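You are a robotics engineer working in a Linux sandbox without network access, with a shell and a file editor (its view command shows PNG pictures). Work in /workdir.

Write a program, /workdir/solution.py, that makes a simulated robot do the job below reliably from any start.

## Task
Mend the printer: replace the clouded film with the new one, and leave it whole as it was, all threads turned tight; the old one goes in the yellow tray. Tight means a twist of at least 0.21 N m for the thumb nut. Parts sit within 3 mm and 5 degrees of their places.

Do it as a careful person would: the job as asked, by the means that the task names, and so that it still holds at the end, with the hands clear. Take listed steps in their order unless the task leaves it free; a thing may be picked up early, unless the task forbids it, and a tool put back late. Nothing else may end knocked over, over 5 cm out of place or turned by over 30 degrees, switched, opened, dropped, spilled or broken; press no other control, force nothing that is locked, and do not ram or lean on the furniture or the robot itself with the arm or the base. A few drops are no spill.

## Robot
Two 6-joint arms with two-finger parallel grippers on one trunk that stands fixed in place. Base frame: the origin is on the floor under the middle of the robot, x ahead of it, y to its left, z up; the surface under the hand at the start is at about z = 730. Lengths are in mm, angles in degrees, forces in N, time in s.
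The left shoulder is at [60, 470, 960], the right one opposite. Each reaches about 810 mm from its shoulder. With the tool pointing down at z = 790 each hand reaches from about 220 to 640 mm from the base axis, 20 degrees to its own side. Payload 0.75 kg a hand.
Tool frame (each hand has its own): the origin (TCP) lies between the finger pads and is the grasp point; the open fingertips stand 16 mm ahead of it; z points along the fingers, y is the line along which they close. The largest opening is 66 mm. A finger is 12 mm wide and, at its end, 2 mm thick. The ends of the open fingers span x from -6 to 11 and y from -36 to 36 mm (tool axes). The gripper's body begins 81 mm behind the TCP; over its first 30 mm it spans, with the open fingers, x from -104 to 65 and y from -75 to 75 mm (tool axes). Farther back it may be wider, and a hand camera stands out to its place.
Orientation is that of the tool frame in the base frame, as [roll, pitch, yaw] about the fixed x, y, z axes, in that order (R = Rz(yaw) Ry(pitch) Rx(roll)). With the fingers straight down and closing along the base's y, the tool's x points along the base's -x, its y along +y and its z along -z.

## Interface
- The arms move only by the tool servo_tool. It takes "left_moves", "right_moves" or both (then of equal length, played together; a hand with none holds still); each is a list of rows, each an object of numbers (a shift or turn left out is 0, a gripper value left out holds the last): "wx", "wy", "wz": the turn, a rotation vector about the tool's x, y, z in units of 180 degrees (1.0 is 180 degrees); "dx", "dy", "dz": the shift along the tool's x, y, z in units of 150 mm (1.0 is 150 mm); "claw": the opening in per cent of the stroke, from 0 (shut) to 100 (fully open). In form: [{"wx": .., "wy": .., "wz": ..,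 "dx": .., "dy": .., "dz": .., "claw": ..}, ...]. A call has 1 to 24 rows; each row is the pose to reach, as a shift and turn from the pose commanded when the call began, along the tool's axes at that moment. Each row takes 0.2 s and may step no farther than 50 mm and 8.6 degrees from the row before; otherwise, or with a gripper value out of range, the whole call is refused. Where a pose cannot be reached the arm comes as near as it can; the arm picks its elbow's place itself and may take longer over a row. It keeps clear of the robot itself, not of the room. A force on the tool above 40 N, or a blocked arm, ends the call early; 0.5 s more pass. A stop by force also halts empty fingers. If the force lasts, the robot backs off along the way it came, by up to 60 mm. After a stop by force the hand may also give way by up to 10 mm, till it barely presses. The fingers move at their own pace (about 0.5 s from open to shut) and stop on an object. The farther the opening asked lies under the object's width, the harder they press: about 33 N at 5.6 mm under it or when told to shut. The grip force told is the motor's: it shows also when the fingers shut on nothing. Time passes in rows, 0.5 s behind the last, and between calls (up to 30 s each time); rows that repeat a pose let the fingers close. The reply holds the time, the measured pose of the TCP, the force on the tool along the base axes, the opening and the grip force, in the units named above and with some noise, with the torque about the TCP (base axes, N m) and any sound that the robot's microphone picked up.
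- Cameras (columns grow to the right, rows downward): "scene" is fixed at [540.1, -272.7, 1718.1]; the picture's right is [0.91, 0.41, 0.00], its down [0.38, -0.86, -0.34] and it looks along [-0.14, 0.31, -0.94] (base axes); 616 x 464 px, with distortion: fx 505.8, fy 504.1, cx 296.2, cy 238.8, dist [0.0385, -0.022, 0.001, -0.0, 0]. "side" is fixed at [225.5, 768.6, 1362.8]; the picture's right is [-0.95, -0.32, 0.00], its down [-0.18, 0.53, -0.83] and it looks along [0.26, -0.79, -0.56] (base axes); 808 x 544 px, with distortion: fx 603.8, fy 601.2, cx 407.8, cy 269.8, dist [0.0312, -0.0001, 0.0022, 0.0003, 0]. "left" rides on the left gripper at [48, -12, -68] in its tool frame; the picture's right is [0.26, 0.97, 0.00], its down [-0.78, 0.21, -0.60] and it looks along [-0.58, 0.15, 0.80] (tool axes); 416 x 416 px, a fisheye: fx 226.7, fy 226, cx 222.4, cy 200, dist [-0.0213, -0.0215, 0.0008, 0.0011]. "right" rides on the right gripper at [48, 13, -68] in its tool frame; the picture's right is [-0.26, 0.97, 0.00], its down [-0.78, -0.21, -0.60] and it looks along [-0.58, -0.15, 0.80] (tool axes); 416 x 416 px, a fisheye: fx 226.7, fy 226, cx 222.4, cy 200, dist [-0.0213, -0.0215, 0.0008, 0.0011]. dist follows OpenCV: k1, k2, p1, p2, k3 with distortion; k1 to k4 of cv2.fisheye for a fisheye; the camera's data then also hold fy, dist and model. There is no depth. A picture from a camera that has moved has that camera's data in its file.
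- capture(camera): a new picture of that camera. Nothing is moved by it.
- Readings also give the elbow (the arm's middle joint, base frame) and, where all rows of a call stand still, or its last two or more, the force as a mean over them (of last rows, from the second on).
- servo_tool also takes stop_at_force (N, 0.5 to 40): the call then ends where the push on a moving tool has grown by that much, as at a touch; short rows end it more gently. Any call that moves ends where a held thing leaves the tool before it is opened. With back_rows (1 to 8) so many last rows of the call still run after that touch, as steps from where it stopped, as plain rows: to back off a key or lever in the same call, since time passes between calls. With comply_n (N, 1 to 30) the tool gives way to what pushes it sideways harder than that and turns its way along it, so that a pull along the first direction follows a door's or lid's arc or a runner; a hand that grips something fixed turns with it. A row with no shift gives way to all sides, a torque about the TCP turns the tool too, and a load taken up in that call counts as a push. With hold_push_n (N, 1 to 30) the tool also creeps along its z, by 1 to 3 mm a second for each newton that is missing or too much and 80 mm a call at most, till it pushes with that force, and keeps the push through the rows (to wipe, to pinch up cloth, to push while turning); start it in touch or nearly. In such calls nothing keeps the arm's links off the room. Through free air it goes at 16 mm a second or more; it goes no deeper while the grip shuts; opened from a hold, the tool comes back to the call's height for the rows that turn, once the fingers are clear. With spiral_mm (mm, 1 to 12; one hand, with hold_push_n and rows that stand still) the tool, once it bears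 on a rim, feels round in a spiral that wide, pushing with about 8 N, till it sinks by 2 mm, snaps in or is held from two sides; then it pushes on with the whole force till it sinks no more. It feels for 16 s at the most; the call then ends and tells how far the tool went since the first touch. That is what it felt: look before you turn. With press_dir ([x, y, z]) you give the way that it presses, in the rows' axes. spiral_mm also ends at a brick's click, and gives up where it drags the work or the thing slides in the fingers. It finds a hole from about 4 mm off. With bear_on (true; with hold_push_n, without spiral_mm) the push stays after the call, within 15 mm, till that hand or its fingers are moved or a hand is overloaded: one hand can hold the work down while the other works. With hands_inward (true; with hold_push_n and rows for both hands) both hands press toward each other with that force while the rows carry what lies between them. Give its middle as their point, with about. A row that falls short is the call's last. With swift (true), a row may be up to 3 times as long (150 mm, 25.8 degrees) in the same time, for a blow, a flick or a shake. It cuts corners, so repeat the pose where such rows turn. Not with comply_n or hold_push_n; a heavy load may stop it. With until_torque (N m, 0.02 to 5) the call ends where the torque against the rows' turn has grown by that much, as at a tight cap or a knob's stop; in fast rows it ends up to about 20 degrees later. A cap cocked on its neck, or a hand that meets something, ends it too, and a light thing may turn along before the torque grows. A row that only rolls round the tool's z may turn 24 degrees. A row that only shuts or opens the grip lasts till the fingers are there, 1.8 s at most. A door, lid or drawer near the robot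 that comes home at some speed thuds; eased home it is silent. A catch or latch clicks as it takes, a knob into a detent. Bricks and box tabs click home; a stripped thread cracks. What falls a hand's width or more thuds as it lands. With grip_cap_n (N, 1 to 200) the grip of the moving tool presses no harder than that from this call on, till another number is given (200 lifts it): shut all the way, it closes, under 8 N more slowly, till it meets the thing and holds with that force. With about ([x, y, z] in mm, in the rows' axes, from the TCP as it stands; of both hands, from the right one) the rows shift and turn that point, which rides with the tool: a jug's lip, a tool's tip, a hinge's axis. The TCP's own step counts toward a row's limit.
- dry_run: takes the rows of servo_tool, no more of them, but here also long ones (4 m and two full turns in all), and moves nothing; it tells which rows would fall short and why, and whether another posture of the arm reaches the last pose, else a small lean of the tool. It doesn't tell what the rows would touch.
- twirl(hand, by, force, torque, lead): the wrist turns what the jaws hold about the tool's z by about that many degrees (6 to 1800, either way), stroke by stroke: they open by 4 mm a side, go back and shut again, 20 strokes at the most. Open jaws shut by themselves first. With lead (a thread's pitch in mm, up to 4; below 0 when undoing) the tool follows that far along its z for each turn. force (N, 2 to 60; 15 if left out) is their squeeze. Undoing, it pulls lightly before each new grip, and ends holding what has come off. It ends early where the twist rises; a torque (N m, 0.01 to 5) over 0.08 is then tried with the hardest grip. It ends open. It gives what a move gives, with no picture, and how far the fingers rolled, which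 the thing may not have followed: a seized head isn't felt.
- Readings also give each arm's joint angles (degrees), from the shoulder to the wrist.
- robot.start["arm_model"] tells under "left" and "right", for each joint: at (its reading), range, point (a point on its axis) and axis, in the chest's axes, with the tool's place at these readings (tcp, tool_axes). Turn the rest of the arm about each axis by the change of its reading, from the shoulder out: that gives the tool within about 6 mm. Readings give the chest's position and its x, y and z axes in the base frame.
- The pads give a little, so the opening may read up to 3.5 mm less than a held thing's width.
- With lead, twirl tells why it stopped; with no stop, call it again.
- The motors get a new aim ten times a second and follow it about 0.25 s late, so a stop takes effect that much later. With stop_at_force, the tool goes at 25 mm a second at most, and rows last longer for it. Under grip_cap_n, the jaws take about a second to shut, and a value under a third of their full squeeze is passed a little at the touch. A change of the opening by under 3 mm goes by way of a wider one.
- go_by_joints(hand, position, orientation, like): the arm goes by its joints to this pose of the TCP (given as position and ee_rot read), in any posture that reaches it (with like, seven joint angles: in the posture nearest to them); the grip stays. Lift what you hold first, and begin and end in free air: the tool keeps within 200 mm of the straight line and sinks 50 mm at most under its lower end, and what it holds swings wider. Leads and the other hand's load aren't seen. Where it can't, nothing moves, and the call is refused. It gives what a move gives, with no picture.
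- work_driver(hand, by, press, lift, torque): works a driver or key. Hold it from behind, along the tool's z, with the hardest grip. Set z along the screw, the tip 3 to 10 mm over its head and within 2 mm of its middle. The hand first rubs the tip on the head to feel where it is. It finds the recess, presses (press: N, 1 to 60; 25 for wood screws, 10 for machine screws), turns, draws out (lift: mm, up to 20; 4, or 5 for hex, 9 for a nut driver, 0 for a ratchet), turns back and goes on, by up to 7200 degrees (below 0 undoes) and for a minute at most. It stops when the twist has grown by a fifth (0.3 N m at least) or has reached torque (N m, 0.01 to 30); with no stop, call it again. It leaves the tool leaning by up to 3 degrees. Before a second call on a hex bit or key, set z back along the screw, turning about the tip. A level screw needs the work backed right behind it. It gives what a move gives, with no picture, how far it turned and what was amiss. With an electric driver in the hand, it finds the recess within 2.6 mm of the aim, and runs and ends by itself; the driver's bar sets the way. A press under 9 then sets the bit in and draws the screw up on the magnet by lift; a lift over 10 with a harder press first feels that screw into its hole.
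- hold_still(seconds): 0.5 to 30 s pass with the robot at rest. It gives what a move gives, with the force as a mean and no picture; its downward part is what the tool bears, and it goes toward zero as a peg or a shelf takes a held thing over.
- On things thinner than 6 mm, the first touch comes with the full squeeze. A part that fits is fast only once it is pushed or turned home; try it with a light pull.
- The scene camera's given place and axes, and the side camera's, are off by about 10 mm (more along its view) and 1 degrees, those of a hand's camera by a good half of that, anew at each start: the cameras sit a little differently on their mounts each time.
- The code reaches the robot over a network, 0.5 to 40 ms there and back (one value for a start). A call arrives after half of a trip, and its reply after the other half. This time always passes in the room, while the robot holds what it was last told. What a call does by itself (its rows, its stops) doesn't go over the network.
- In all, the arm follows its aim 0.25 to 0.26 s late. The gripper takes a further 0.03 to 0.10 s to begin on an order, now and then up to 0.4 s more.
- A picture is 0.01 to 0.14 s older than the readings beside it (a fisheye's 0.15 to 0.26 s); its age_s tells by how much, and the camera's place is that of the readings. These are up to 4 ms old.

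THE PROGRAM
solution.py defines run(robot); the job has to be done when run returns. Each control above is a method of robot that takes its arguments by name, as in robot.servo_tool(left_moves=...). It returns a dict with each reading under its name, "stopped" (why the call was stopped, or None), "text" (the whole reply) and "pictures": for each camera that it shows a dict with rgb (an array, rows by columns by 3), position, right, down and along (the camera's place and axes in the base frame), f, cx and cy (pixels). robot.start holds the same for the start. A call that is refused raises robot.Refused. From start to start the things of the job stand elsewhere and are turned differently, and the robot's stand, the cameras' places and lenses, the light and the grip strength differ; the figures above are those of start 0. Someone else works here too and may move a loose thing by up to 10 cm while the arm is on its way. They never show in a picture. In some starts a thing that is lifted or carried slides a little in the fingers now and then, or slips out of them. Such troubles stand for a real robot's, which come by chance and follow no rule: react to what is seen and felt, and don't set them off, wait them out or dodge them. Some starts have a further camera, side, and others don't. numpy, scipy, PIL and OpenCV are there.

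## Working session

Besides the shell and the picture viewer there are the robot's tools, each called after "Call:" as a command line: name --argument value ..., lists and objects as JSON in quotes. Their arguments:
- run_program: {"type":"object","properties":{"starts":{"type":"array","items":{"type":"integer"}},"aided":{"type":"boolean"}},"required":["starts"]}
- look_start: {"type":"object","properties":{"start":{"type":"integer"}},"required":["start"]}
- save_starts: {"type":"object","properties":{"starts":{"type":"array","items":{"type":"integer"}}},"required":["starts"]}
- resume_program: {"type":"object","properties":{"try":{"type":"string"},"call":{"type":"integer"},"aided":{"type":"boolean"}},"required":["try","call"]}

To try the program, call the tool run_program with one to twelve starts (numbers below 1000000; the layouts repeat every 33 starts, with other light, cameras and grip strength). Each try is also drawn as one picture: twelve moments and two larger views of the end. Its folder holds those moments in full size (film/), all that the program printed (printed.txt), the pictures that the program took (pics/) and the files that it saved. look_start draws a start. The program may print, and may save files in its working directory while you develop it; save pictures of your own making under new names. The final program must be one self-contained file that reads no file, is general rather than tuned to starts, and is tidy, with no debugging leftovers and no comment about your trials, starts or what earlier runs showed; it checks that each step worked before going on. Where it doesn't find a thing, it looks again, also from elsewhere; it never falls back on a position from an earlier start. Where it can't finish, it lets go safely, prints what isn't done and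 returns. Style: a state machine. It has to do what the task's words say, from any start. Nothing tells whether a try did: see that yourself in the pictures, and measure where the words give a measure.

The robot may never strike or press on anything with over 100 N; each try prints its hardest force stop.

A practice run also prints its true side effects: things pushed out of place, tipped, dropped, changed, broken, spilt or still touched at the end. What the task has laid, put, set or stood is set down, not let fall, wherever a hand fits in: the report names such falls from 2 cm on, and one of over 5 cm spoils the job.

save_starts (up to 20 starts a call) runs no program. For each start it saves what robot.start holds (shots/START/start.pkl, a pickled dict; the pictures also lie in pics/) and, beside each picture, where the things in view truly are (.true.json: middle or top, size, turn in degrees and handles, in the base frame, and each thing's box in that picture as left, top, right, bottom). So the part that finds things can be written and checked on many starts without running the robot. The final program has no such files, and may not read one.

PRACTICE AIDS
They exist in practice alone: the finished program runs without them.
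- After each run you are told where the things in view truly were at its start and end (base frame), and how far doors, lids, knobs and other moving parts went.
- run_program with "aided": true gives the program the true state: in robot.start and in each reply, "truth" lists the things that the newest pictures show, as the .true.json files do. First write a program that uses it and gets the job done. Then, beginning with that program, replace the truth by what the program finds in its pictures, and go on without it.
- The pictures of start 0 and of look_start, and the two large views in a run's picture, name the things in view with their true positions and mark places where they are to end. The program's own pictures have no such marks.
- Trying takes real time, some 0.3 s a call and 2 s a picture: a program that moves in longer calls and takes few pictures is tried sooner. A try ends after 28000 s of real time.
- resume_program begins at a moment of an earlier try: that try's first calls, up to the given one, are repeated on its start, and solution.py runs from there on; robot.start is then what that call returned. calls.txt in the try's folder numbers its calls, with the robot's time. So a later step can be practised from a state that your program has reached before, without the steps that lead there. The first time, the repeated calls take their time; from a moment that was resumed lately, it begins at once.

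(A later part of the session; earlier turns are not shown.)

```bash
cd /workdir && ls -la . src dev && wc -l src/*.py && cat build.sh && cat src/90_dbg.py && cat src/10_geom.py
```

```text
.:
total 128
drwxr-xr-x 10 agent agent  4096 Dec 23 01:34 .
drwxr-xr-x 22 root  root   4096 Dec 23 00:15 ..
-rwxr-xr-x  1 agent agent   251 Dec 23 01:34 build.sh
drwxr-xr-x  2 agent agent  4096 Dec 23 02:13 dev
drwxr-xr-x  4 agent agent  4096 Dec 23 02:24 old
drwxr-xr-x  2 agent agent  4096 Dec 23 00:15 pics
drwxr-xr-x 27 agent agent  4096 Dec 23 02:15 runs
drwxr-xr-x 35 agent agent  4096 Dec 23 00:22 shots
-rw-r--r--  1 agent agent 82896 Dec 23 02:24 solution.py
drwxr-xr-x  2 agent agent  4096 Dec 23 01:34 src
drwxr-xr-x  3 agent agent  4096 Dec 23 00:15 start0
drwxr-xr-x  2 agent agent  4096 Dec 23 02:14 tmp

dev:
total 112
drwxr-xr-x  2 agent agent 4096 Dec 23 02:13 .
drwxr-xr-x 10 agent agent 4096 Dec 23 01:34 ..
-rw-r--r--  1 agent agent 2914 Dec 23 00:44 ba.py
-rw-r--r--  1 agent agent 1980 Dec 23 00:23 base0.py
-rw-r--r--  1 agent agent 1887 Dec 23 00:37 base1.py
-rw-r--r--  1 agent agent 2495 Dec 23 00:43 cam0.py
-rw-r--r--  1 agent agent  862 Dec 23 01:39 col.py
-rw-r--r--  1 agent agent  622 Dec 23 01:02 crop.py
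-rw-r--r--  1 agent agent 4559 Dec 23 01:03 exp1.py
-rw-r--r--  1 agent agent 1529 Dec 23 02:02 exp15.py
-rw-r--r--  1 agent agent 3449 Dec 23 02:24 fake.py
-rw-r--r--  1 agent agent 2838 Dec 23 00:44 fingerfit.py
-rw-r--r--  1 agent agent 1920 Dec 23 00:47 fmask.py
-rw-r--r--  1 agent agent 1907 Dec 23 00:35 kin0.py
-rw-r--r--  1 agent agent 1737 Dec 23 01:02 lead.py
-rw-r--r--  1 agent agent  719 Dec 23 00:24 mont.py
-rw-r--r--  1 agent agent  415 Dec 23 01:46 moves.py
-rw-r--r--  1 agent agent 1509 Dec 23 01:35 off.py
-rw-r--r--  1 agent agent 1423 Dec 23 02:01 raw.py
-rw-r--r--  1 agent agent  626 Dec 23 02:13 refit.py
-rw-r--r--  1 agent agent 1400 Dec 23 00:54 run7.py
-rw-r--r--  1 agent agent 2336 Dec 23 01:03 run8.py
-rw-r--r--  1 agent agent  932 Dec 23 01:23 run9.py
-rw-r--r--  1 agent agent  894 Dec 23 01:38 show.py
-rw-r--r--  1 agent agent  128 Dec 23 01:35 sub.py
-rw-r--r--  1 agent agent 6686 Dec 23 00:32 vis0.py

src:
total 108
drwxr-xr-x  2 agent agent  4096 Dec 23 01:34 .
drwxr-xr-x 10 agent agent  4096 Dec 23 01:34 ..
-rw-r--r--  1 agent agent  4201 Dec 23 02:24 10_geom.py
-rw-r--r--  1 agent agent  6430 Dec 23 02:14 20_shapes.py
-rw-r--r--  1 agent agent 15307 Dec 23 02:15 30_vision.py
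-rw-r--r--  1 agent agent 10500 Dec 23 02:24 40_arm.py
-rw-r--r--  1 agent agent  1550 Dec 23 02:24 45_grips.py
-rw-r--r--  1 agent agent 13956 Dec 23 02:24 50_world.py
-rw-r--r--  1 agent agent  8867 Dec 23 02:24 60_plan.py
-rw-r--r--  1 agent agent 19703 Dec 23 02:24 70_job.py
-rw-r--r--  1 agent agent  2382 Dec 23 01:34 90_dbg.py
  139 src/10_geom.py
  116 src/20_shapes.py
  291 src/30_vision.py
  218 src/40_arm.py
   31 src/45_grips.py
  272 src/50_world.py
  160 src/60_plan.py
  418 src/70_job.py
   33 src/90_dbg.py
 1678 total
#!/bin/bash
# build.sh [resume-file]
cd /workdir; cat src/*.py > solution.py
if [ -n "$1" ]; then echo "RESUME = '$1'" >> solution.py; fi
python3 -m pyflakes solution.py 2>/dev/null | head; python3 -c "exec(open('/workdir/solution.py').read())"; date
def snap(world, view):  #DBG
    if LOG.get('f'): pickle.dump(dict(pic=view.picture, cam=view.camera, pose=view.pose, free=np.packbits(view.free > 0), state=LOG.get('state'), printer=world.printer.pose, things={t.name: t.pose for t in world.things}, arms={a.name: (a.q, a.error, a.mount, a.width) for a in world.link.arms}, truth=LOG.get('truth')), open(f'snap{view.n:04d}.pkl', 'wb'))  #DBG
def versus(world, thing, T):  #DBG
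    name = {'frame': 'vat frame', 'tray': 'yellow tray'}.get(thing.name, 'thumb nut' if 'nut' in thing.name else thing.name)  #DBG
    c = apply(T, (thing.shape.low + thing.shape.high) / 2)  #DBG
    ts = [t for t in LOG.get('truth') or [] if t['name'] == name and 'centre' in t]  #DBG
    if not ts: return ''  #DBG
    t = min(ts, key=lambda t: norm(c - t['centre']))  #DBG
    return 'err %s %.0f tilt %s' % (np.round(c - t['centre'], 1), (yaw_of(T) - 90 - t['yaw'] + thing.period / 2) % thing.period - thing.period / 2, t['tilt'])  #DBG
CLASSES = 'Job Link Arm Chain World Printer Thing Planner Grip Shape Plan Strokes'.split()  #DBG
SHARED = 'NUT FRAME OLD_FILM NEW_FILM TRAY NUT_GRIPS FRAME_GRIPS FILM_GRIPS'.split()  #DBG
def checkpoint(job, state):  #DBG
    LOG['state'] = state.__name__ + (' ' + job.thing.name if job.steps else '')  #DBG
    trace('STATE', LOG['state'], 'cpu %.0f' % time.process_time())  #DBG
    if not LOG.get('f'): return  #DBG
    class P(pickle.Pickler):  #DBG
        def persistent_id(self, o):  #DBG
            if o is job.link.robot: return 'robot'  #DBG
            if o is job.link.reading: return 'reading'  #DBG
            return next((n for n in CLASSES + SHARED if globals()[n] is o), None)  #DBG
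    with open('job%04d.pkl' % LOG['calls'], 'wb') as f: P(f).dump((job, state.__name__, LOG['calls']))  #DBG
    pickle.dump(LOG.get('moves'), open('moves.pkl', 'wb'))  #DBG
def load_job(path, robot):  #DBG
    reading = dict(robot.start)  #DBG
    class U(pickle.Unpickler):  #DBG
        def persistent_load(self, n): return robot if n == 'robot' else reading if n == 'reading' else globals()[n]  #DBG
    return U(open(path, 'rb')).load()  #DBG
def dev_run(robot):  #DBG
    LOG['f'] = open('log.txt', 'w')  #DBG
    if not globals().get('RESUME'): return False  #DBG
    job, state, LOG['calls'] = load_job('/workdir/runs/' + RESUME, robot)  #DBG
    job.run(getattr(job, state))  #DBG
    return True  #DBG
from collections import Counter, namedtuple
from contextlib import suppress
from functools import lru_cache
from itertools import chain

import cv2
import numpy as np
from scipy.spatial.transform import Rotation
import pickle, time, sys  #DBG
np.set_printoptions(precision=2, suppress=True, linewidth=250)  #DBG
LOG = {'calls': 0, 'n': 0, 't': 0}  #DBG
def trace(*a): print('[%d %.0fs]' % (LOG['calls'], LOG['t']), *a, file=LOG.get('f') or sys.stdout, flush=True)  #DBG

# ---------------------------------------------------------------------------
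# Poses (4 x 4 matrices, mm and degrees)
# ---------------------------------------------------------------------------


def pose(rotation, position):
    T = np.eye(4)
    T[:3, :3], T[:3, 3] = rotation, position
    return T


def inv(T):
    return pose(T[:3, :3].T, -T[:3, :3].T @ T[:3, 3])


def apply(T, points):
    return np.asarray(points, float) @ T[:3, :3].T + T[:3, 3]


def twist(x):
    """The pose for a shift x[:3] and a rotation vector x[3:]."""
    return pose(cv2.Rodrigues(np.radians(np.array(x[3:], float)))[0], x[:3])


def untwist(T):
    return np.r_[T[:3, 3], Rotation.from_matrix(T[:3, :3]).as_rotvec(degrees=True)]


def shift(x=0.0, y=0.0, z=0.0):
    return pose(np.eye(3), (x, y, z))


def turn_x(angle):
    return twist([0, 0, 0, angle, 0, 0])


def turn_y(angle):
    return twist([0, 0, 0, 0, angle, 0])


def turn_z(angle):
    return twist([0, 0, 0, 0, 0, angle])


def wrap(angle):
    return (angle + 180) % 360 - 180


def norm(v):
    return np.linalg.norm(v, axis=-1)


def lean_of(T):
    """The level rotation vector that tips the vertical into T's z axis."""
    z = T[:3, 2]
    side = np.hypot(z[0], z[1])
    return np.array([-z[1], z[0], 0]) * np.degrees(np.arctan2(side, z[2])) / max(side, 1e-9)


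def leaned(lean):
    return twist(np.r_[0, 0, 0, lean])


def tilt_of(T):
    return np.degrees(np.arccos(np.clip(T[2, 2], -1, 1)))


def yaw_of(T):
    return np.degrees(np.arctan2(T[1, 0] - T[0, 1], T[0, 0] + T[1, 1]))


def levelled(T, z=None):
    return shift(T[0, 3], T[1, 3], T[2, 3] if z is None else z) @ turn_z(yaw_of(T))


def slopes(function, size, step=0.01):
    """The Jacobian at zero of a function of a vector."""
    at_zero = function(np.zeros(size))
    return np.array([function(d) - at_zero for d in np.eye(size) * step]).T / step


def block(xs, ys, zs):
    return np.array([(x, y, z) for x in xs for y in ys for z in zs], float)


DOWN = turn_y(180)

# ---------------------------------------------------------------------------
# Arm kinematics
# ---------------------------------------------------------------------------

UPPER_ARM, UPPER_BEND, FOREARM, HAND = 305.85, 11.23, 300.0, 199.7
JOINT_LOW = np.array([-170, -100, 24, -150, 12, -171])
JOINT_HIGH = np.array([170, 66, 172, 150, 122, 171])


def joint_margin(q):
    return min((q - JOINT_LOW).min(), (JOINT_HIGH - q).min())


class Chain:
    """Waist, shoulder, elbow and a three-joint wrist."""

    def __init__(self, shoulder, sense):
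        self.shoulder, self.sense = np.array(shoulder, float), sense

    def forward(self, q):
        s = self.sense
        return (shift(*self.shoulder) @ turn_z(s * q[0]) @ turn_y(q[1] + UPPER_BEND) @ shift(z=UPPER_ARM)
                @ turn_y(q[2] - UPPER_BEND) @ shift(z=FOREARM)
                @ turn_z(s * q[3]) @ turn_y(q[4]) @ turn_z(s * q[5]) @ shift(z=HAND))

    def inverse(self, T):
        x, y, z = T[:3, 3] - HAND * T[:3, 2] - self.shoulder
        cosine = (x * x + y * y + z * z - UPPER_ARM ** 2 - FOREARM ** 2) / (2 * UPPER_ARM * FOREARM)
        elbow = np.arccos(np.clip(cosine, -1, 1))
        upper = (np.arctan2(np.hypot(x, y), z)
                 - np.arctan2(FOREARM * np.sin(elbow), UPPER_ARM + FOREARM * np.cos(elbow)))
        waist, upper, elbow = np.degrees([np.arctan2(y, x), upper, elbow])
        R = (turn_z(waist) @ turn_y(upper + elbow))[:3, :3].T @ T[:3, :3]
        a, b, c = np.degrees([np.arctan2(R[1, 2], R[0, 2]), np.arccos(np.clip(R[2, 2], -1, 1)),
                              np.arctan2(R[2, 1], -R[2, 0])])
        s = self.sense
        return np.array([s * waist, upper - UPPER_BEND, elbow + UPPER_BEND, s * a, b, s * c])
```

```bash
cd /workdir && cat src/20_shapes.py src/30_vision.py
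```

```text
# ---------------------------------------------------------------------------
# Shapes of the things. The printer's frame has its origin on the deck midway
# between the studs, x toward the tower and y along the studs; each part has
# its origin in the middle of its underside and the same axes when mounted.
# ---------------------------------------------------------------------------

OTHER, RED, BLUE, BLACK, CREAM, STEEL, WHITE, GREEN, YELLOW, UNSURE = range(10)


class Shape:
    """A body made of upright prisms: (outline, bottom, top, material)."""

    def __init__(self, *prisms):
        self.prisms = prisms
        normals, offsets, first, edges = [], [], [], []
        for outline, bottom, top, _ in prisms:
            along = np.roll(outline, -1, 0) - outline
            outward = np.c_[along[:, 1], -along[:, 0]] / norm(along)[:, None]
            first.append(len(normals))
            normals += [(a, b, 0) for a, b in outward] + [(0, 0, 1), (0, 0, -1)]
            offsets += list((outward * outline).sum(1)) + [top, -bottom]
            low, high = (np.c_[outline, np.full(len(outline), z)] for z in (bottom, top))
            edges += [np.stack(ends, 1) for ends in
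                      ((low, np.roll(low, -1, 0)), (high, np.roll(high, -1, 0)), (low, high))]
        self.normals, self.offsets, self.first = np.array(normals, float), np.array(offsets, float), first
        self.edges = np.concatenate(edges)
        self.materials = np.array([p[3] for p in prisms])
        self.hulls = [np.concatenate([np.c_[p[0], np.full(len(p[0]), z)] for z in p[1:3]]) for p in prisms]
        self.points = dotted(self.edges, 12)
        self.low, self.high = self.points.min(0), self.points.max(0)

    def hulls_of(self, material):
        return [hull for hull, m in zip(self.hulls, self.materials) if m == material]

    def cast(self, T, rays):
        """Distance and material that camera rays meet, with the body at T in the camera's frame."""
        rate = rays @ T[:3, :3] @ self.normals.T
        rate[np.abs(rate) < 1e-9] = 1e-9
        t = (self.offsets - self.normals @ inv(T)[:3, 3]) / rate
        enter = np.maximum.reduceat(np.where(rate < 0, t, -np.inf), self.first, 1)
        leave = np.minimum.reduceat(np.where(rate > 0, t, np.inf), self.first, 1)
        enter[(enter > leave) | (enter < 0)] = np.inf
        return enter.min(1), np.where(np.isfinite(enter.min(1)), self.materials[enter.argmin(1)], OTHER)

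    def distance(self, T, points, most=30.0):
        """A lower bound of the points' distance from the body at T (negative inside), up to most."""
        points = apply(inv(T), points)
        points = points[((points > self.low - most) & (points < self.high + most)).all(1)]
        if not len(points):
            return most
        return np.maximum.reduceat(points @ self.normals.T - self.offsets, self.first, 1).min()


def dotted(edges, gap):
    """Points along edges, at most gap apart."""
    points = np.concatenate([np.linspace(a, b, int(norm(b - a) / gap) + 2) for a, b in edges])
    return np.unique(points.round(1), axis=0)


def box(x0, x1, y0, y1, bottom, top, material):
    return np.array([(x0, y0), (x1, y0), (x1, y1), (x0, y1)], float), bottom, top, material


def disc(x, y, radius, bottom, top, material, sides=12):
    a = np.arange(sides) * 2 * np.pi / sides
    return np.c_[x + radius * np.cos(a), y + radius * np.sin(a)], bottom, top, material


def ring(x_out, y_out, x_in, y_in, *rest):
    return [box(-x_out, -x_in, -y_out, y_out, *rest), box(x_in, x_out, -y_out, y_out, *rest),
            box(-x_in, x_in, y_in, y_out, *rest), box(-x_in, x_in, -y_out, -y_in, *rest)]


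TABLE, DECK, STUD_Y, STUD_TOP, FILM_TOP, FRAME_TOP = 730.0, 60.0, 86.0, 42.0, 6.0, 32.0
CARRIER = [*ring(48, 98, 38, 64, 1.8, 6, BLUE), *ring(48, 98, 44, 72, 0, 1.8, BLUE), box(-68, -48, -16.7, 16.7, 0, 20, BLUE)]
NEW_FILM = Shape(*CARRIER)
OLD_FILM = Shape(*CARRIER, box(-38, 38, -64, 64, 0, 1.8, CREAM))
FRAME = Shape(*ring(46.8, 73.9, 38.7, 64.4, 0, 26, BLACK),
              box(-13.9, 13.9, 73.9, 98, 0, 26, BLACK), box(-13.9, 13.9, -98, -73.9, 0, 26, BLACK))
NUT = Shape(disc(0, 0, 14, 5, 20, RED), disc(0, 0, 9, 0, 5, UNSURE), disc(0, 0, 3.1, 19, 20.02, BLACK))
TRAY = Shape(*ring(78.5, 118.5, 74, 114, 0, 24, YELLOW), box(-74, 74, -114, 114, 0, 4, YELLOW))
PRINTER = Shape(box(-70.5, 114.3, -104, 104, -3, 0, STEEL), box(-72, 116.7, -106, 106, -58, -3, WHITE),
                box(-35, 35, -61.5, 61.5, -1, 0.2, BLACK), box(92.5, 111.2, -21.6, 21.6, 0, 155, BLACK),
                box(76, 94, -18, 18, 118, 148, UNSURE), box(86, 94, -6, 6, 0, 155, UNSURE),
                *[disc(0, y, 3.2, 0, STUD_TOP, UNSURE, 6) for y in (-STUD_Y, STUD_Y)])
# Space to keep out of: the robot's platform (base frame) and whatever stands behind the printer.
PLATFORM = Shape(box(-200, 178, -800, 800, 600, 836, UNSURE))
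BACKDROP = Shape(box(150, 600, -70, 800, -60, 210, UNSURE), box(300, 600, -800, -70, -60, 210, UNSURE))

# One finger in the tool's frame, with y counted from its pad: cross-sections
# (z, x from, x to, y from, y to) and three straight edges of its outline.
FINGER = np.array([(16, -0.5, 8.5, 0, 2.5), (-25, -15.5, 16, 4, 22.5), (-36, -19, 20, 5, 23),
                   (-40.5, -21, 24, 5.5, 40.5), (-54.5, -25, 22.5, 7, 33), (-80, -20, 14, 8.5, 33)])
FINGER_EDGES = np.array([[(2.47, -0.15, 16.69), (-3.02, 0.16, 14.11)],
                         [(-4.18, 0.76, 8.14), (-24.36, 6.48, -48.52)],
                         [(9.40, 4.24, 11.46), (15.72, 17.61, -19.11)]])


# The rest of the hand: the fingers' rail, the camera, the housing opposite to it and the wrist.
HAND_BLOCKS = [block((-30, 35), (-75, 75), (-125, -79)), block((30, 68), (-28, 28), (-100, -58)),
               block((-102, -30), (-21, 21), (-135, -96)), block((-112, -100), (-21, 21), (-135, -108)),
               block((-32, 32), (-36, 36), (-230, -125))]


def finger_hulls(width):
    corners = np.array([[(x, y + width / 2, s[0]) for x in s[1:3] for y in s[3:]] for s in FINGER])
    return [corners[i:i + 2].reshape(-1, 3) * (1, side, 1) for side in (-1, 1) for i in range(len(FINGER) - 1)]


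@lru_cache
def hand_points(width):
    """Points on the edges of the hand, for keeping it clear of things."""
    pairs = [(i, i | bit) for i in range(8) for bit in (1, 2, 4) if not i & bit]
    return dotted([(h[i], h[j]) for h in finger_hulls(width) + HAND_BLOCKS for i, j in pairs], 12)


# ---------------------------------------------------------------------------
# Pictures
# ---------------------------------------------------------------------------

MAT_BRIGHTNESS = 135
# Hue and its tolerance, least saturation and least value.
COLOURS = {GREEN: (150, 28, 0.16, 48), CREAM: (55, 25, 0.11, 130), YELLOW: (52, 14, 0.42, 50),
           BLUE: (215, 22, 0.3, 35), RED: (3, 16, 0.36, 40)}
TELLING = (RED, BLUE, BLACK, CREAM, YELLOW)
CELL = 3.0
GRID = np.stack(np.meshgrid(np.arange(150, 780, CELL), np.arange(-660, 660, CELL), indexing="ij"), -1)

# CONTRAST[a, b] weighs red, green and blue so that material a comes out above b.
CONTRAST = np.zeros((10, 10, 3), np.float32)
for _a, _others, _weights in [
        (RED, [OTHER, BLUE, BLACK, CREAM, STEEL, WHITE, YELLOW], (1, -1, 0)),
        (BLUE, [OTHER, BLACK, CREAM, STEEL, WHITE, YELLOW], (-0.4, -0.6, 1)),
        (BLACK, [CREAM, STEEL, WHITE, YELLOW], (-1 / 3, -1 / 3, -1 / 3)),
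        (BLACK, [OTHER], (0.8, -1.5, 0)),
        (YELLOW, [OTHER, STEEL, WHITE], (1, 0, -1))]:
    CONTRAST[_a, _others], CONTRAST[_others, _a] = _weights, np.negative(_weights)


def sample(image, pixels):
    p = pixels.astype(np.float32)
    return cv2.remap(image, p[..., 0], p[..., 1], cv2.INTER_LINEAR)


class View:
    """One picture: its lens, its colours sorted into materials, and the camera's pose."""

    def __init__(self, picture):
        self.focal = np.array([picture["f"], picture.get("fy", picture["f"])])
        self.centre = np.array([picture["cx"], picture["cy"]])
        self.dist = np.array(picture.get("dist", np.zeros(5)))
        self.fisheye = picture.get("model") == "fisheye"
        axes = np.array([picture[k] for k in ("right", "down", "along")]).T
        self.pose = pose(Rotation.from_matrix(axes).as_matrix(), picture["position"])
        self.image = self.balanced(picture["rgb"])
        self.labels = self.labelled(self.image)
        rows, columns = self.labels.shape
        self.pixels = np.stack(np.meshgrid(np.arange(columns), np.arange(rows)), -1)
        self.hide([])

    @staticmethod
    def balanced(rgb):
        """The picture with its colour cast set by what is grey, and its brightness by the green mat."""
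        image = cv2.GaussianBlur(np.asarray(rgb, np.float32), (0, 0), 0.7) + 0.5
        for most in (0.3, 0.12):
            _, saturation, value = cv2.split(cv2.cvtColor(image, cv2.COLOR_RGB2HSV))
            grey = image[(saturation < most) & (value > 30) & (value < 240)]
            if len(grey) > 500:
                image /= np.median(grey / grey[:, 1:2], axis=0)
        mat = image[View.labelled(image) == GREEN, 1]
        return image * np.float32(MAT_BRIGHTNESS / np.percentile(mat, 70)) if len(mat) > 500 else image

    @staticmethod
    def labelled(image):
        hue, saturation, value = cv2.split(cv2.cvtColor(image, cv2.COLOR_RGB2HSV))
        labels = np.where(value < 80, BLACK, OTHER).astype(np.uint8)
        for material, (middle, span, least_saturation, least_value) in COLOURS.items():
            labels[(np.abs(wrap(hue - middle)) < span) & (saturation > least_saturation) & (value > least_value)] = material
        return labels

    def covered(self, hulls):
        """The pixels that convex bodies (base frame) cover."""
        mask = np.zeros(self.labels.shape, np.uint8)
        mix = np.linspace(0, 1, 6)[:, None, None, None]
        for hull in hulls:
            corners = apply(inv(self.pose), hull)
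            points = (corners[:, None] * mix + corners[None] * (1 - mix)).reshape(-1, 3)
            points = points[points[:, 2] > (0.05 if self.fisheye else 0.6) * norm(points)]
            if len(points):
                cv2.fillConvexPoly(mask, cv2.convexHull(np.round(self.project(points)).astype(np.int32)), 1)
        return mask > 0

    def hide(self, hulls):
        """Rule out convex bodies; self.free is each pixel's distance to what is ruled out."""
        seen = np.zeros(self.labels.shape, np.uint8)
        seen[2:-2, 2:-2] = 1
        if self.fisheye:
            seen[norm(self.pixels - self.centre) > 1.025 * self.focal[0]] = 0
        seen[self.covered(hulls)] = 0
        self.free = cv2.distanceTransform(seen, cv2.DIST_L2, 3)

    def from_above(self, image, height):
        """What an image of this view shows on a level plane, cell by cell of the grid."""
        return self.at(image, self.project(apply(inv(self.pose), np.dstack([GRID, np.full(GRID.shape[:2], height)]))))

    def stretch(self, radius):
        k, s = self.dist, radius * radius
        return 1 + s * (k[0] + s * (k[1] + (s * (k[2] + s * k[3]) if self.fisheye else 0)))

    def project(self, points):
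        side = np.hypot(points[..., 0], points[..., 1]) + 1e-9
        radius = np.arctan2(side, points[..., 2])
        radius = np.minimum(radius, 1.6) if self.fisheye else np.tan(np.minimum(radius, 1.0))
        return points[..., :2] * (radius * self.stretch(radius) / side)[..., None] * self.focal + self.centre

    def rays(self, pixels):
        xy = (pixels - self.centre) / self.focal
        radius = side = norm(xy) + 1e-9
        for _ in range(8):
            radius = np.minimum(side / self.stretch(radius), 1.6)
        angle = radius if self.fisheye else np.arctan(radius)
        return np.concatenate([xy * (np.sin(angle) / side)[..., None], np.cos(angle)[..., None]], -1)

    def at(self, image, pixels):
        p = np.clip(np.round(pixels).astype(int), 0, np.array(image.shape[1::-1]) - 1)
        return image[p[..., 1], p[..., 0]]

    def across(self, points, directions):
        """Pixels of points on edges, and the unit normals of those edges in the picture."""
        pixels = self.project(points)
        along = self.project(points + directions * 1e-4) - pixels
        along /= norm(along)[:, None] + 1e-12
        return pixels, np.c_[along[:, 1], -along[:, 0]]

    def find_edges(self, pixels, normals, weights, reach):
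        """Where the weighted colour drops, within reach along each normal; and whether it does."""
        t = np.arange(-reach - 3, reach + 3.1, 0.5)
        line = pixels[:, None] + normals[:, None] * t[:, None]
        colour = sample(self.image, line)
        value, light = (colour * weights[:, None]).sum(2), colour.mean(2)
        drop = (value[:, :-4] - value[:, 4:]) * (sample(self.free, line)[:, 2:-2] > 2)
        share = drop / (np.maximum(light[:, :-4], light[:, 4:]) + 15)
        t = t[2:-2]
        peak = (drop[:, 4:-4] >= drop[:, 3:-5]) & (drop[:, 4:-4] > drop[:, 5:-3])
        score = peak * share[:, 4:-4] * np.exp(-0.5 * (t[4:-4] / reach) ** 2)
        row, best = np.arange(len(pixels)), score.argmax(1) + 4
        near = best[:, None] + np.arange(-4, 5)
        mass = np.maximum(drop[row[:, None], near] - 0.5 * drop[row, best][:, None], 1e-6)
        found = pixels + normals * ((mass * t[near]).sum(1) / mass.sum(1))[:, None]
        return found, (score.max(1) > 0) & (share[row, best] > 0.08)


def cast(bodies, rays):
    depth, material = np.full(len(rays), np.inf), np.zeros(len(rays), int)
    for shape, T in bodies:
        d, m = shape.cast(T, rays)
        material, depth = np.where(d < depth, m, material), np.minimum(d, depth)
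    return depth, material


def visible_edges(view, shape, T, bodies, gap=4):
    """Points of a shape's edges where the picture should change from one material to another."""
    ends = apply(T, shape.edges)
    length = norm(ends[:, 1] - ends[:, 0]) * view.focal[0] / np.maximum(norm(ends.mean(1)), 40)
    count = np.round(length / gap + 0.3).astype(int)
    edge = np.repeat(np.arange(len(count)), count)
    part = (np.arange(len(edge)) - np.repeat(np.cumsum(count) - count, count) + 0.5) / count[edge]
    direction = ends[edge, 1] - ends[edge, 0]
    points = ends[edge, 0] + direction * part[:, None]
    pixels, normals = view.across(points, direction)
    keep = (points[:, 2] > 5) & (view.at(view.free, pixels) > 4)
    points, pixels, normals = points[keep], pixels[keep], normals[keep]
    if not len(points):
        return points, pixels, normals, np.zeros((0, 3))
    beside = view.rays(pixels[:, None] + normals[:, None] * np.array([-2.5, -0.15, 0.15, 2.5])[:, None])
    depth, material = (a.reshape(-1, 4) for a in cast(bodies, beside.reshape(-1, 3)))
    weights = CONTRAST[material[:, 1], material[:, 2]]
    keep = ((np.abs(depth[:, 1:3].min(1) - norm(points)) < 1 + 0.004 * norm(points)) & weights.any(1)
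            & (material[:, 0] == material[:, 1]) & (material[:, 2] == material[:, 3]))
    return points[keep], pixels[keep], normals[keep], weights[keep]


def solve_pose(view, T, points, found, normals, scale, guess, belief):
    """Move T so that its points lie on the found edges; belief is the information on the guess."""
    for _ in range(4):
        seen = apply(T, points)
        pixels = view.project(seen)
        miss = ((pixels - found) * normals).sum(1)
        rate = np.stack([((view.project(seen + 0.01 * axis) - pixels) * normals).sum(1) * 100
                         for axis in T[:3, :3].T], 1)
        J = np.c_[rate, np.radians(np.cross(points, rate))]
        weight = 1 / (1 + (miss / scale) ** 2) ** 2 / max(scale, 1.0) ** 2
        information = J.T @ (J * weight[:, None])
        pull = J.T @ (weight * miss) + belief @ untwist(inv(guess) @ T)
        T = T @ twist(-np.linalg.solve(information + belief, pull))
    return T, miss, information


def spread(sigmas, frame=np.eye(4)):
    """The information on a body's pose that may shift and turn by sigmas in a frame fixed to it."""
    J = slopes(lambda d: untwist(inv(frame) @ twist(d) @ frame), 6) / np.array(sigmas)[:, None]
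    return J.T @ J


class Fit:
    """The pose (base frame) at which a group of shapes best matches the picture's edges."""

    def __init__(self, view, group, guess, belief, others, reach=6, start=None):
        camera = inv(view.pose)
        others = [(shape, camera @ T) for shape, T in others]
        T = camera @ (guess if start is None else start)
        self.pose, self.quality, self.count, self.expected = guess, 0.0, 0, 0
        for reach in [r for r in (20, 14, 9, 6, 4, 3, 2, 2) if r <= reach]:
            bodies = [(shape, T @ place) for shape, place in group]
            lists = [visible_edges(view, *body, bodies + others) for body in bodies]
            points, pixels, normals, weights = (np.concatenate(a) for a in zip(*lists))
            if len(points) < 8:
                return
            found, ok = view.find_edges(pixels, normals, weights, reach)
            T, miss, self.information = solve_pose(view, T, apply(inv(T), points[ok]), found[ok], normals[ok],
                                                   reach / 2, camera @ guess, belief)
        self.pose, self.count, self.expected = view.pose @ T, int((np.abs(miss) < 1.2).sum()), len(points)
        self.quality = self.count / self.expected


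def agreement(view, bodies, others, material):
    """Of the pixels where bodies should show a material, the share that does."""
    camera = inv(view.pose)
    pixels = view.pixels[view.covered([apply(T, h) for shape, T in bodies for h in shape.hulls]) & (view.free > 0)]
    pixels = pixels[::1 + len(pixels) // 1500]
    if not len(pixels):
        return 0.0
    own, other = (cast([(shape, camera @ T) for shape, T in group], view.rays(pixels)) for group in (bodies, others))
    pixels = pixels[(own[1] == material) & (own[0] < other[0] + 3)]
    return (view.at(view.labels, pixels) == material).sum() / (len(pixels) + 5)


def propose(view, group, floor, period, hidden=False, count=3):
    """Level poses on a floor at which a group of shapes covers its own colours, the best first."""
    half, far = 42, 1e5
    line = np.arange(-half, half + 1) * CELL
    material = cast([(shape, shift(z=-far) @ T) for shape, T in group], block(line, line, [-far]) / far)[1]
    materials = set(material) & set(TELLING)
    yaws = np.arange(0.0, period, 6 if period > 30 else 30)
    scores = np.zeros((len(yaws), *GRID.shape[:2]), np.float32)
    for m in materials:
        inside = np.float32(material == m).reshape(len(line), -1)
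        around = cv2.dilate(inside, np.ones((7, 7))) - inside
        kernel = (inside / inside.sum() - around / around.sum()) / len(materials)
        height = np.median([apply(T, hull)[:, 2].mean() for shape, T in group for hull in shape.hulls_of(m)])
        seen = view.from_above(np.where((view.free == 0) | hidden, UNSURE, view.labels), floor + height)
        seen = np.float32((seen == m) + 0.15 * (seen == UNSURE))
        for score, yaw in zip(scores, yaws):
            turned = cv2.warpAffine(kernel, cv2.getRotationMatrix2D((half, half), yaw, 1), kernel.shape)
            score += cv2.filter2D(seen, -1, turned, borderType=cv2.BORDER_CONSTANT)
    for _ in range(count):
        k, i, j = np.unravel_index(scores.argmax(), scores.shape)
        if scores[k, i, j] < 0.2:
            return
        LOG['score'] = scores[k, i, j]  #DBG
        yield shift(*GRID[i, j], floor) @ turn_z(yaws[k])
        apart = np.abs((yaws - yaws[k] + period / 2) % period - period / 2)
        scores[apart < 45, max(i - 8, 0):i + 9, max(j - 8, 0):j + 9] = 0


def aim_roughly(view, bodies, span=9):
    """The turn about the camera (base frame) that best lays the bodies over their colours."""
    rays = view.rays(view.pixels[::4, ::4].reshape(-1, 2))
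    material = cast([(shape, inv(view.pose) @ T) for shape, T in bodies], rays)[1]
    keep = np.flatnonzero(np.isin(material, TELLING))
    keep = keep[::1 + len(keep) // 1000]
    rays, material = rays[keep], material[keep]
    weight = 1 / np.sqrt(np.bincount(material, minlength=1)[material])

    def score(turn):
        pixels = view.project(apply(turn, rays))
        return weight @ np.where(view.at(view.free, pixels) > 0, view.at(view.labels, pixels) == material, 0.4)

    angles = np.arange(-span, span + 1)
    best = max((leaned([a, b, c]) for a in angles for b in angles for c in (-8, -4, 0, 4, 8)), key=score)
    return view.pose @ best @ inv(view.pose)


def fit_mount(shots, nominal):
    """The camera's pose on the tool, from pictures (view, opening) of the fingers; and the fit's quality."""
    best = nominal, 0.0
    for ahead in (0, 12, -12):
        T = inv(nominal @ shift(z=ahead))
        for reach in (24, 24, 14, 8, 4, 3):
            lists = []
            for view, width in shots:
                for side in (-1, 1):
                    for (a, b), count, way in zip(FINGER_EDGES, (6, 30, 20), (-side, -side, side)):
                        points = (np.linspace(a, b, count) + (0, width / 2, 0)) * (1, side, 1)
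                        pixels, normals = view.across(apply(T, points), T[:3, :3] @ ((b - a) * (1, side, 1)) * way)
                        dark = np.tile(CONTRAST[WHITE, BLACK], (count, 1))
                        lists.append((points, *view.find_edges(pixels, -normals, dark, reach), normals))
            points, found, ok, normals = (np.concatenate(a) for a in zip(*lists))
            T, miss, _ = solve_pose(view, T, points[ok], found[ok], normals[ok], reach / 2,
                                    inv(nominal), spread((8, 8, 8, 0.8, 0.8, 0.8)))
        best = max(best, (inv(T), (np.abs(miss) < 0.8).sum() / len(ok)), key=lambda b: b[1])
        if best[1] > 0.9:
            break
    return best
```

```bash
cd /workdir && cat src/40_arm.py src/45_grips.py
```

```text
# ---------------------------------------------------------------------------
# Moving an arm
# ---------------------------------------------------------------------------

FULL_OPEN = 66.0
# For each joint, in degrees: how far its command must lie below or above its reading before it moves,
# what sag and friction add to that for each metre of reach, and the least step that is worth asking for.
FRICTION_BAND = np.array([[-0.13, -0.53, -0.55, -0.18, -0.35, -0.15], [0.16, 0.65, 0.15, 0.15, 0.24, 0.2]])
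BAND_PER_METRE = np.array([[0, -4.5, 0, 0, 0, 0], [0, -2.0, 0, 0, 0, 0]])
LEAST_STEP = np.array([0.04, 0.1, 0.05, 0.03, 0.03, 0.05])


class Trouble(Exception):
    """A step did not work."""


def eased(count):
    """Shares of a way, for about so many rows, starting and ending slowly."""
    count = int(np.ceil(max(count, 0.1)))
    paces = np.r_[1.0] if count == 1 else np.r_[0.5, np.ones(count - 1), 0.5, 0.15]
    return np.cumsum(paces) / paces.sum()


class Arm:
    """One arm. Poses are true ones: the readings corrected by what the hand's camera has shown."""

    def __init__(self, link, name):
        self.link, self.name = link, name
        model = link.reading["arm_model"][name]
        self.chain = Chain(np.add(link.reading["chest position"], model["point"][1]), np.sign(model["axis"][0][2]))
        self.side = 1 if name == "left" else -1
        self.error = np.zeros(6)
        self.mount = None
        self.read()
        self.extra_lead = np.zeros((2, 6))
        self.guess_command()

    def get(self, key):
        return self.link.reading[f"{self.name}_{key}"]

    def read(self):
        """Join the joint readings with the finer reading of the tool's position."""
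        q = np.delete(np.array(self.get("joint angles"), float), 2)
        J = slopes(lambda d: self.chain.forward(q + d)[:3, 3], 6)
        miss = self.get("position") - self.chain.forward(q)[:3, 3]
        self.q = q + J.T @ np.linalg.solve(J @ J.T + 6 * np.eye(3), miss)
        self.width = self.get("gripper_width")

    @property
    def pose(self):
        return self.pose_at(self.q)

    def pose_at(self, q):
        return self.chain.forward(q + self.error)

    def joints_for(self, T):
        return wrap(self.chain.inverse(T) - self.error)

    def band(self, q):
        reach = norm((apply(self.chain.forward(q), (0, 0, -HAND / 2)) - self.chain.shoulder)[:2])
        return FRICTION_BAND + BAND_PER_METRE * reach / 1000 + self.extra_lead

    def guess_command(self):
        self.command, self.command_known = self.q + np.clip(0, *self.band(self.q)), False

    def fix_command(self):
        """Rows count from the commanded pose, which is never told; go_by_joints sets it outright."""
        if not self.command_known:
            T = self.chain.forward(self.command)
            self.link.call("go_by_joints", hand=self.name, position=T[:3, 3].tolist(),
                           orientation=Rotation.from_matrix(T[:3, :3]).as_euler("xyz", degrees=True).tolist(),
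                           like=np.insert(self.command, 2, 0).tolist())
            self.command_known = True

    def send(self, commands, width):
        """Play joint commands as rows of servo_tool, after setting the opening if one is given."""
        steps, swift = [self.command] * (width is not None), False
        for last, q in zip([self.command] + commands, commands):
            x = untwist(inv(self.chain.forward(last)) @ self.chain.forward(q))
            size = max(norm(x[:3]) / 48, norm(x[3:]) / 8.3)
            swift = swift or size > 1
            steps += list(np.linspace(last, q, int(size / 3) + 2)[1:])
        for i in range(0, len(steps), 24):
            origin, rows = inv(self.chain.forward(self.command)), []
            for self.command in steps[i:i + 24]:
                x = untwist(origin @ self.chain.forward(self.command)) / (150, 150, 150, 180, 180, 180)
                rows.append(dict(zip(("dx", "dy", "dz", "wx", "wy", "wz"), x.round(7).tolist())))
            if width is not None and i == 0:
                rows[0]["claw"] = float(np.clip(100 * width / FULL_OPEN, 0, 100))
            stopped = self.link.call("servo_tool", swift=bool(swift), **{self.name + "_moves": rows})["stopped"]
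            if stopped:
                self.guess_command()
                raise Trouble(stopped)

    def drive(self, path, rest=0, free=True, width=None):
        """Go through joint angles, leading each joint by its friction; in free air, adapt that lead."""
        commands, first, last, way = [], self.q, self.q, np.zeros(6)
        for q in path:
            if joint_margin(q) < -5:
                trace('beyond reach', q, self.chain.forward(q)[:3, 3])  #DBG
                raise Trouble(f"a pose lies beyond the {self.name} arm's reach")
            moves = (np.abs(q - last) > LEAST_STEP) | ((q - last) * way > 0)
            way, last = np.where(moves, np.sign(q - last), way), np.where(moves, q, last)
            low, high = self.band(q)
            commands.append(last + (low + high) / 2 + way * (high - low) / 2)
        self.send(commands + commands[-1:] * rest, width)
        LOG.setdefault('moves', []).append((LOG['calls'], self.name, free, first, last, self.q, way, self.extra_lead.copy(), len(path), rest))  #DBG
        if np.abs(last - first).max() > 3:
            self.extra_lead *= 0.5
        elif free:
            self.extra_lead = np.clip(self.extra_lead + 0.4 * (last - self.q) * [way < 0, way > 0], -0.4, 0.4)

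    def through(self, corners, pace, turn):
        """Rows of joint angles along straight lines between corners, at so many mm and degrees a row."""
        steps = [untwist(inv(self.pose_at(a)) @ self.pose_at(a + (b - a) / 10)) * 10 for a, b in zip(corners, corners[1:])]
        rows = np.cumsum([0] + [max(norm(x[:3]) / pace, norm(x[3:]) / turn, 1e-6) for x in steps])
        return np.array([np.interp(eased(rows[-1]) * rows[-1], rows, angles) for angles in np.transpose(corners)]).T

    def move(self, T, pace=15.0, **options):
        """Go straight to a pose close by, at so many mm a row."""
        start = self.pose
        x = untwist(inv(start) @ T)
        shares = eased(max(norm(x[:3]) / pace, norm(x[3:]) / 6))
        self.drive([self.joints_for(start @ twist(x * f)) for f in shares], **options)

    def rise(self, height, **options):
        self.move(shift(z=height) @ self.pose, **options)

    def slide(self, height, step):
        """Go up or down in steps for as long as the hand follows; tell whether it got there."""
        start = self.pose
        for z in np.linspace(0, height, int(np.ceil(abs(height) / step)) + 1)[1:]:
            self.move(shift(z=z) @ start, pace=5, free=False)
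            lag = (start[2, 3] + z - self.pose[2, 3]) * np.sign(height)
            trace('   slide %.1f lag %.1f' % (z, lag), (self.pose - start)[:2, 3], self.get('contact_force'))  #DBG
            if lag > (8 if height > 0 else 5):
                return False
        return True

    def settle(self, T, side=0.6, height=1.5, roll=None, point=(0, 0, 0)):
        """Creep up on a pose in free air; the wrist, which sticks least, makes the last small steps."""
        def miss(q):
            A = self.pose_at(q)
            return np.r_[apply(A, point) - apply(T, point), untwist(A @ inv(T))[3:]] / allowed

        allowed = np.array([side, side, height, 0.8, 0.8, roll or 0.7 * side])
        for _ in range(5):
            left = miss(self.q)
            if np.abs(left).max() < 1:
                break
            J = slopes(lambda d: miss(self.q + np.r_[0, 0, 0, d]), 3)
            change = -np.linalg.lstsq(J, left, rcond=None)[0]
            if np.abs(left + J @ change).max() < 0.9:
                self.drive([self.q + np.r_[0, 0, 0, change]])
            else:
                self.move(T)
        trace('   settled', _, miss(self.q) * allowed)  #DBG

    def set_opening(self, width, rest=0):
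        self.send([self.command] * rest, width)

    def grips(self, width):
        return width - 4 < self.width < width + 3 and self.get("grip_force") > 8

    def relax(self):
        """Stop pressing on whatever the hand touches."""
        self.drive([self.q], free=False)

    def hulls(self):
        """Convex bodies (base frame) that cover the hand and the arm."""
        joint = block(*[(-45, 45)] * 3)
        bones = [apply(self.pose, (0, 0, -HAND)), self.get("elbow"), self.chain.shoulder]
        return ([apply(self.pose, h) for h in finger_hulls(self.width) + HAND_BLOCKS]
                + [np.r_[joint + a, joint + b] for a, b in zip(bones, bones[1:])])


class Link:
    """The robot, its latest readings and its two arms."""

    def __init__(self, robot):
        self.robot, self.reading = robot, dict(robot.start)
        self.arms = [Arm(self, "left"), Arm(self, "right")]
        self.scene_camera = None

    def call(self, control, **arguments):
        try:
            reply = getattr(self.robot, control)(**arguments)
        except self.robot.Refused as refusal:
            raise Trouble(f"{control} was refused: {refusal}") from None
        LOG['calls'] += 1; LOG['t'] = reply.get('time', LOG['t'])  #DBG
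        if LOG.get('f'): pickle.dump((LOG['calls'], control, arguments, {k: v for k, v in reply.items() if k not in ('pictures', 'truth')}, {a.name: a.command for a in self.arms}), open('raw.pkl', 'ab'))  #DBG
        if reply.get('truth'): LOG['truth'] = reply['truth']  #DBG
        extra = [l for l in reply['text'].split('\n') if not l.startswith(('left_', 'right_', 'time', 'chest', 'taken')) and 'joints allow' not in l]  #DBG
        if extra: trace('  reply', control, extra)  #DBG
        if "time" in reply:
            self.reading.update(reply)
            for arm in self.arms:
                arm.read()
        return reply

    def capture(self, camera, mounted=True):
        """A view with the robot itself ruled out."""
        picture = self.call("capture", camera=camera)["pictures"][camera]
        view = View(picture)
        view.n = LOG['calls']; view.picture = picture; view.camera = camera  #DBG
        if camera == "scene" and self.scene_camera is not None:
            view.pose = self.scene_camera
        hulls = []
        for arm in self.arms:
            if arm.name != camera:
                hulls += arm.hulls()
            elif mounted:
                view.pose = arm.pose @ arm.mount
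                hulls += [apply(arm.pose, h) for h in finger_hulls(arm.width)]
        view.hide(hulls)
        return view


# ---------------------------------------------------------------------------
# Grips
# ---------------------------------------------------------------------------

PAD = np.array([3.0, 0.0, 13.5])
NUT_WIDTH = 27.0
# tool is the tool's pose in the thing's frame.
Grip = namedtuple("Grip", "tool width cost")


def pinch(x, y, height, yaw, lean, width, cost=0.0, pad=PAD[0]):
    """A grip across a width at (x, y) of a thing, with the fingertips down to a height, leaning about the pads."""
    tip = 2.5 * np.cos(np.radians(lean)) + 4.5 * abs(np.sin(np.radians(lean)))
    tool = shift(x, y, height + tip) @ turn_z(yaw) @ turn_y(-lean) @ DOWN @ shift(-pad, 0, -PAD[2])
    return Grip(tool, width, cost + (lean / 15) ** 2)


def nut_grip(yaw, lean, firm=False):
    """On the wrist's axis, a nut is turned by one joint alone; in the middle of the pads, it is held more firmly."""
    return pinch(0, 0, 7.5, yaw, lean, NUT_WIDTH, pad=2.5 if lean or firm else 0.0)


LEANS = (0, 10, -10, 20, -20, 30, -30, 40, -40, 50)
NUT_GRIPS = [nut_grip(yaw, lean) for yaw in range(15, 360, 30) for lean in LEANS]
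# The frame is taken off its middle, toward the camera, which then sees one of its ends.
FRAME_GRIPS = [pinch(x, y, height, yaw, lean, 8, cost) for x in (-42.8, 42.8) for y, yaw in ((30, -90), (-30, 90))
               for height, cost in ((11, 0), (17, 1)) for lean in LEANS]
FILM_GRIPS = [pinch(-58, 0, 9, yaw, lean, width, cost) for lean in LEANS
              for yaw, width, cost in ((-90, 20, 0), (90, 20, 0), (0, 33.4, 5), (180, 33.4, 5))]
```

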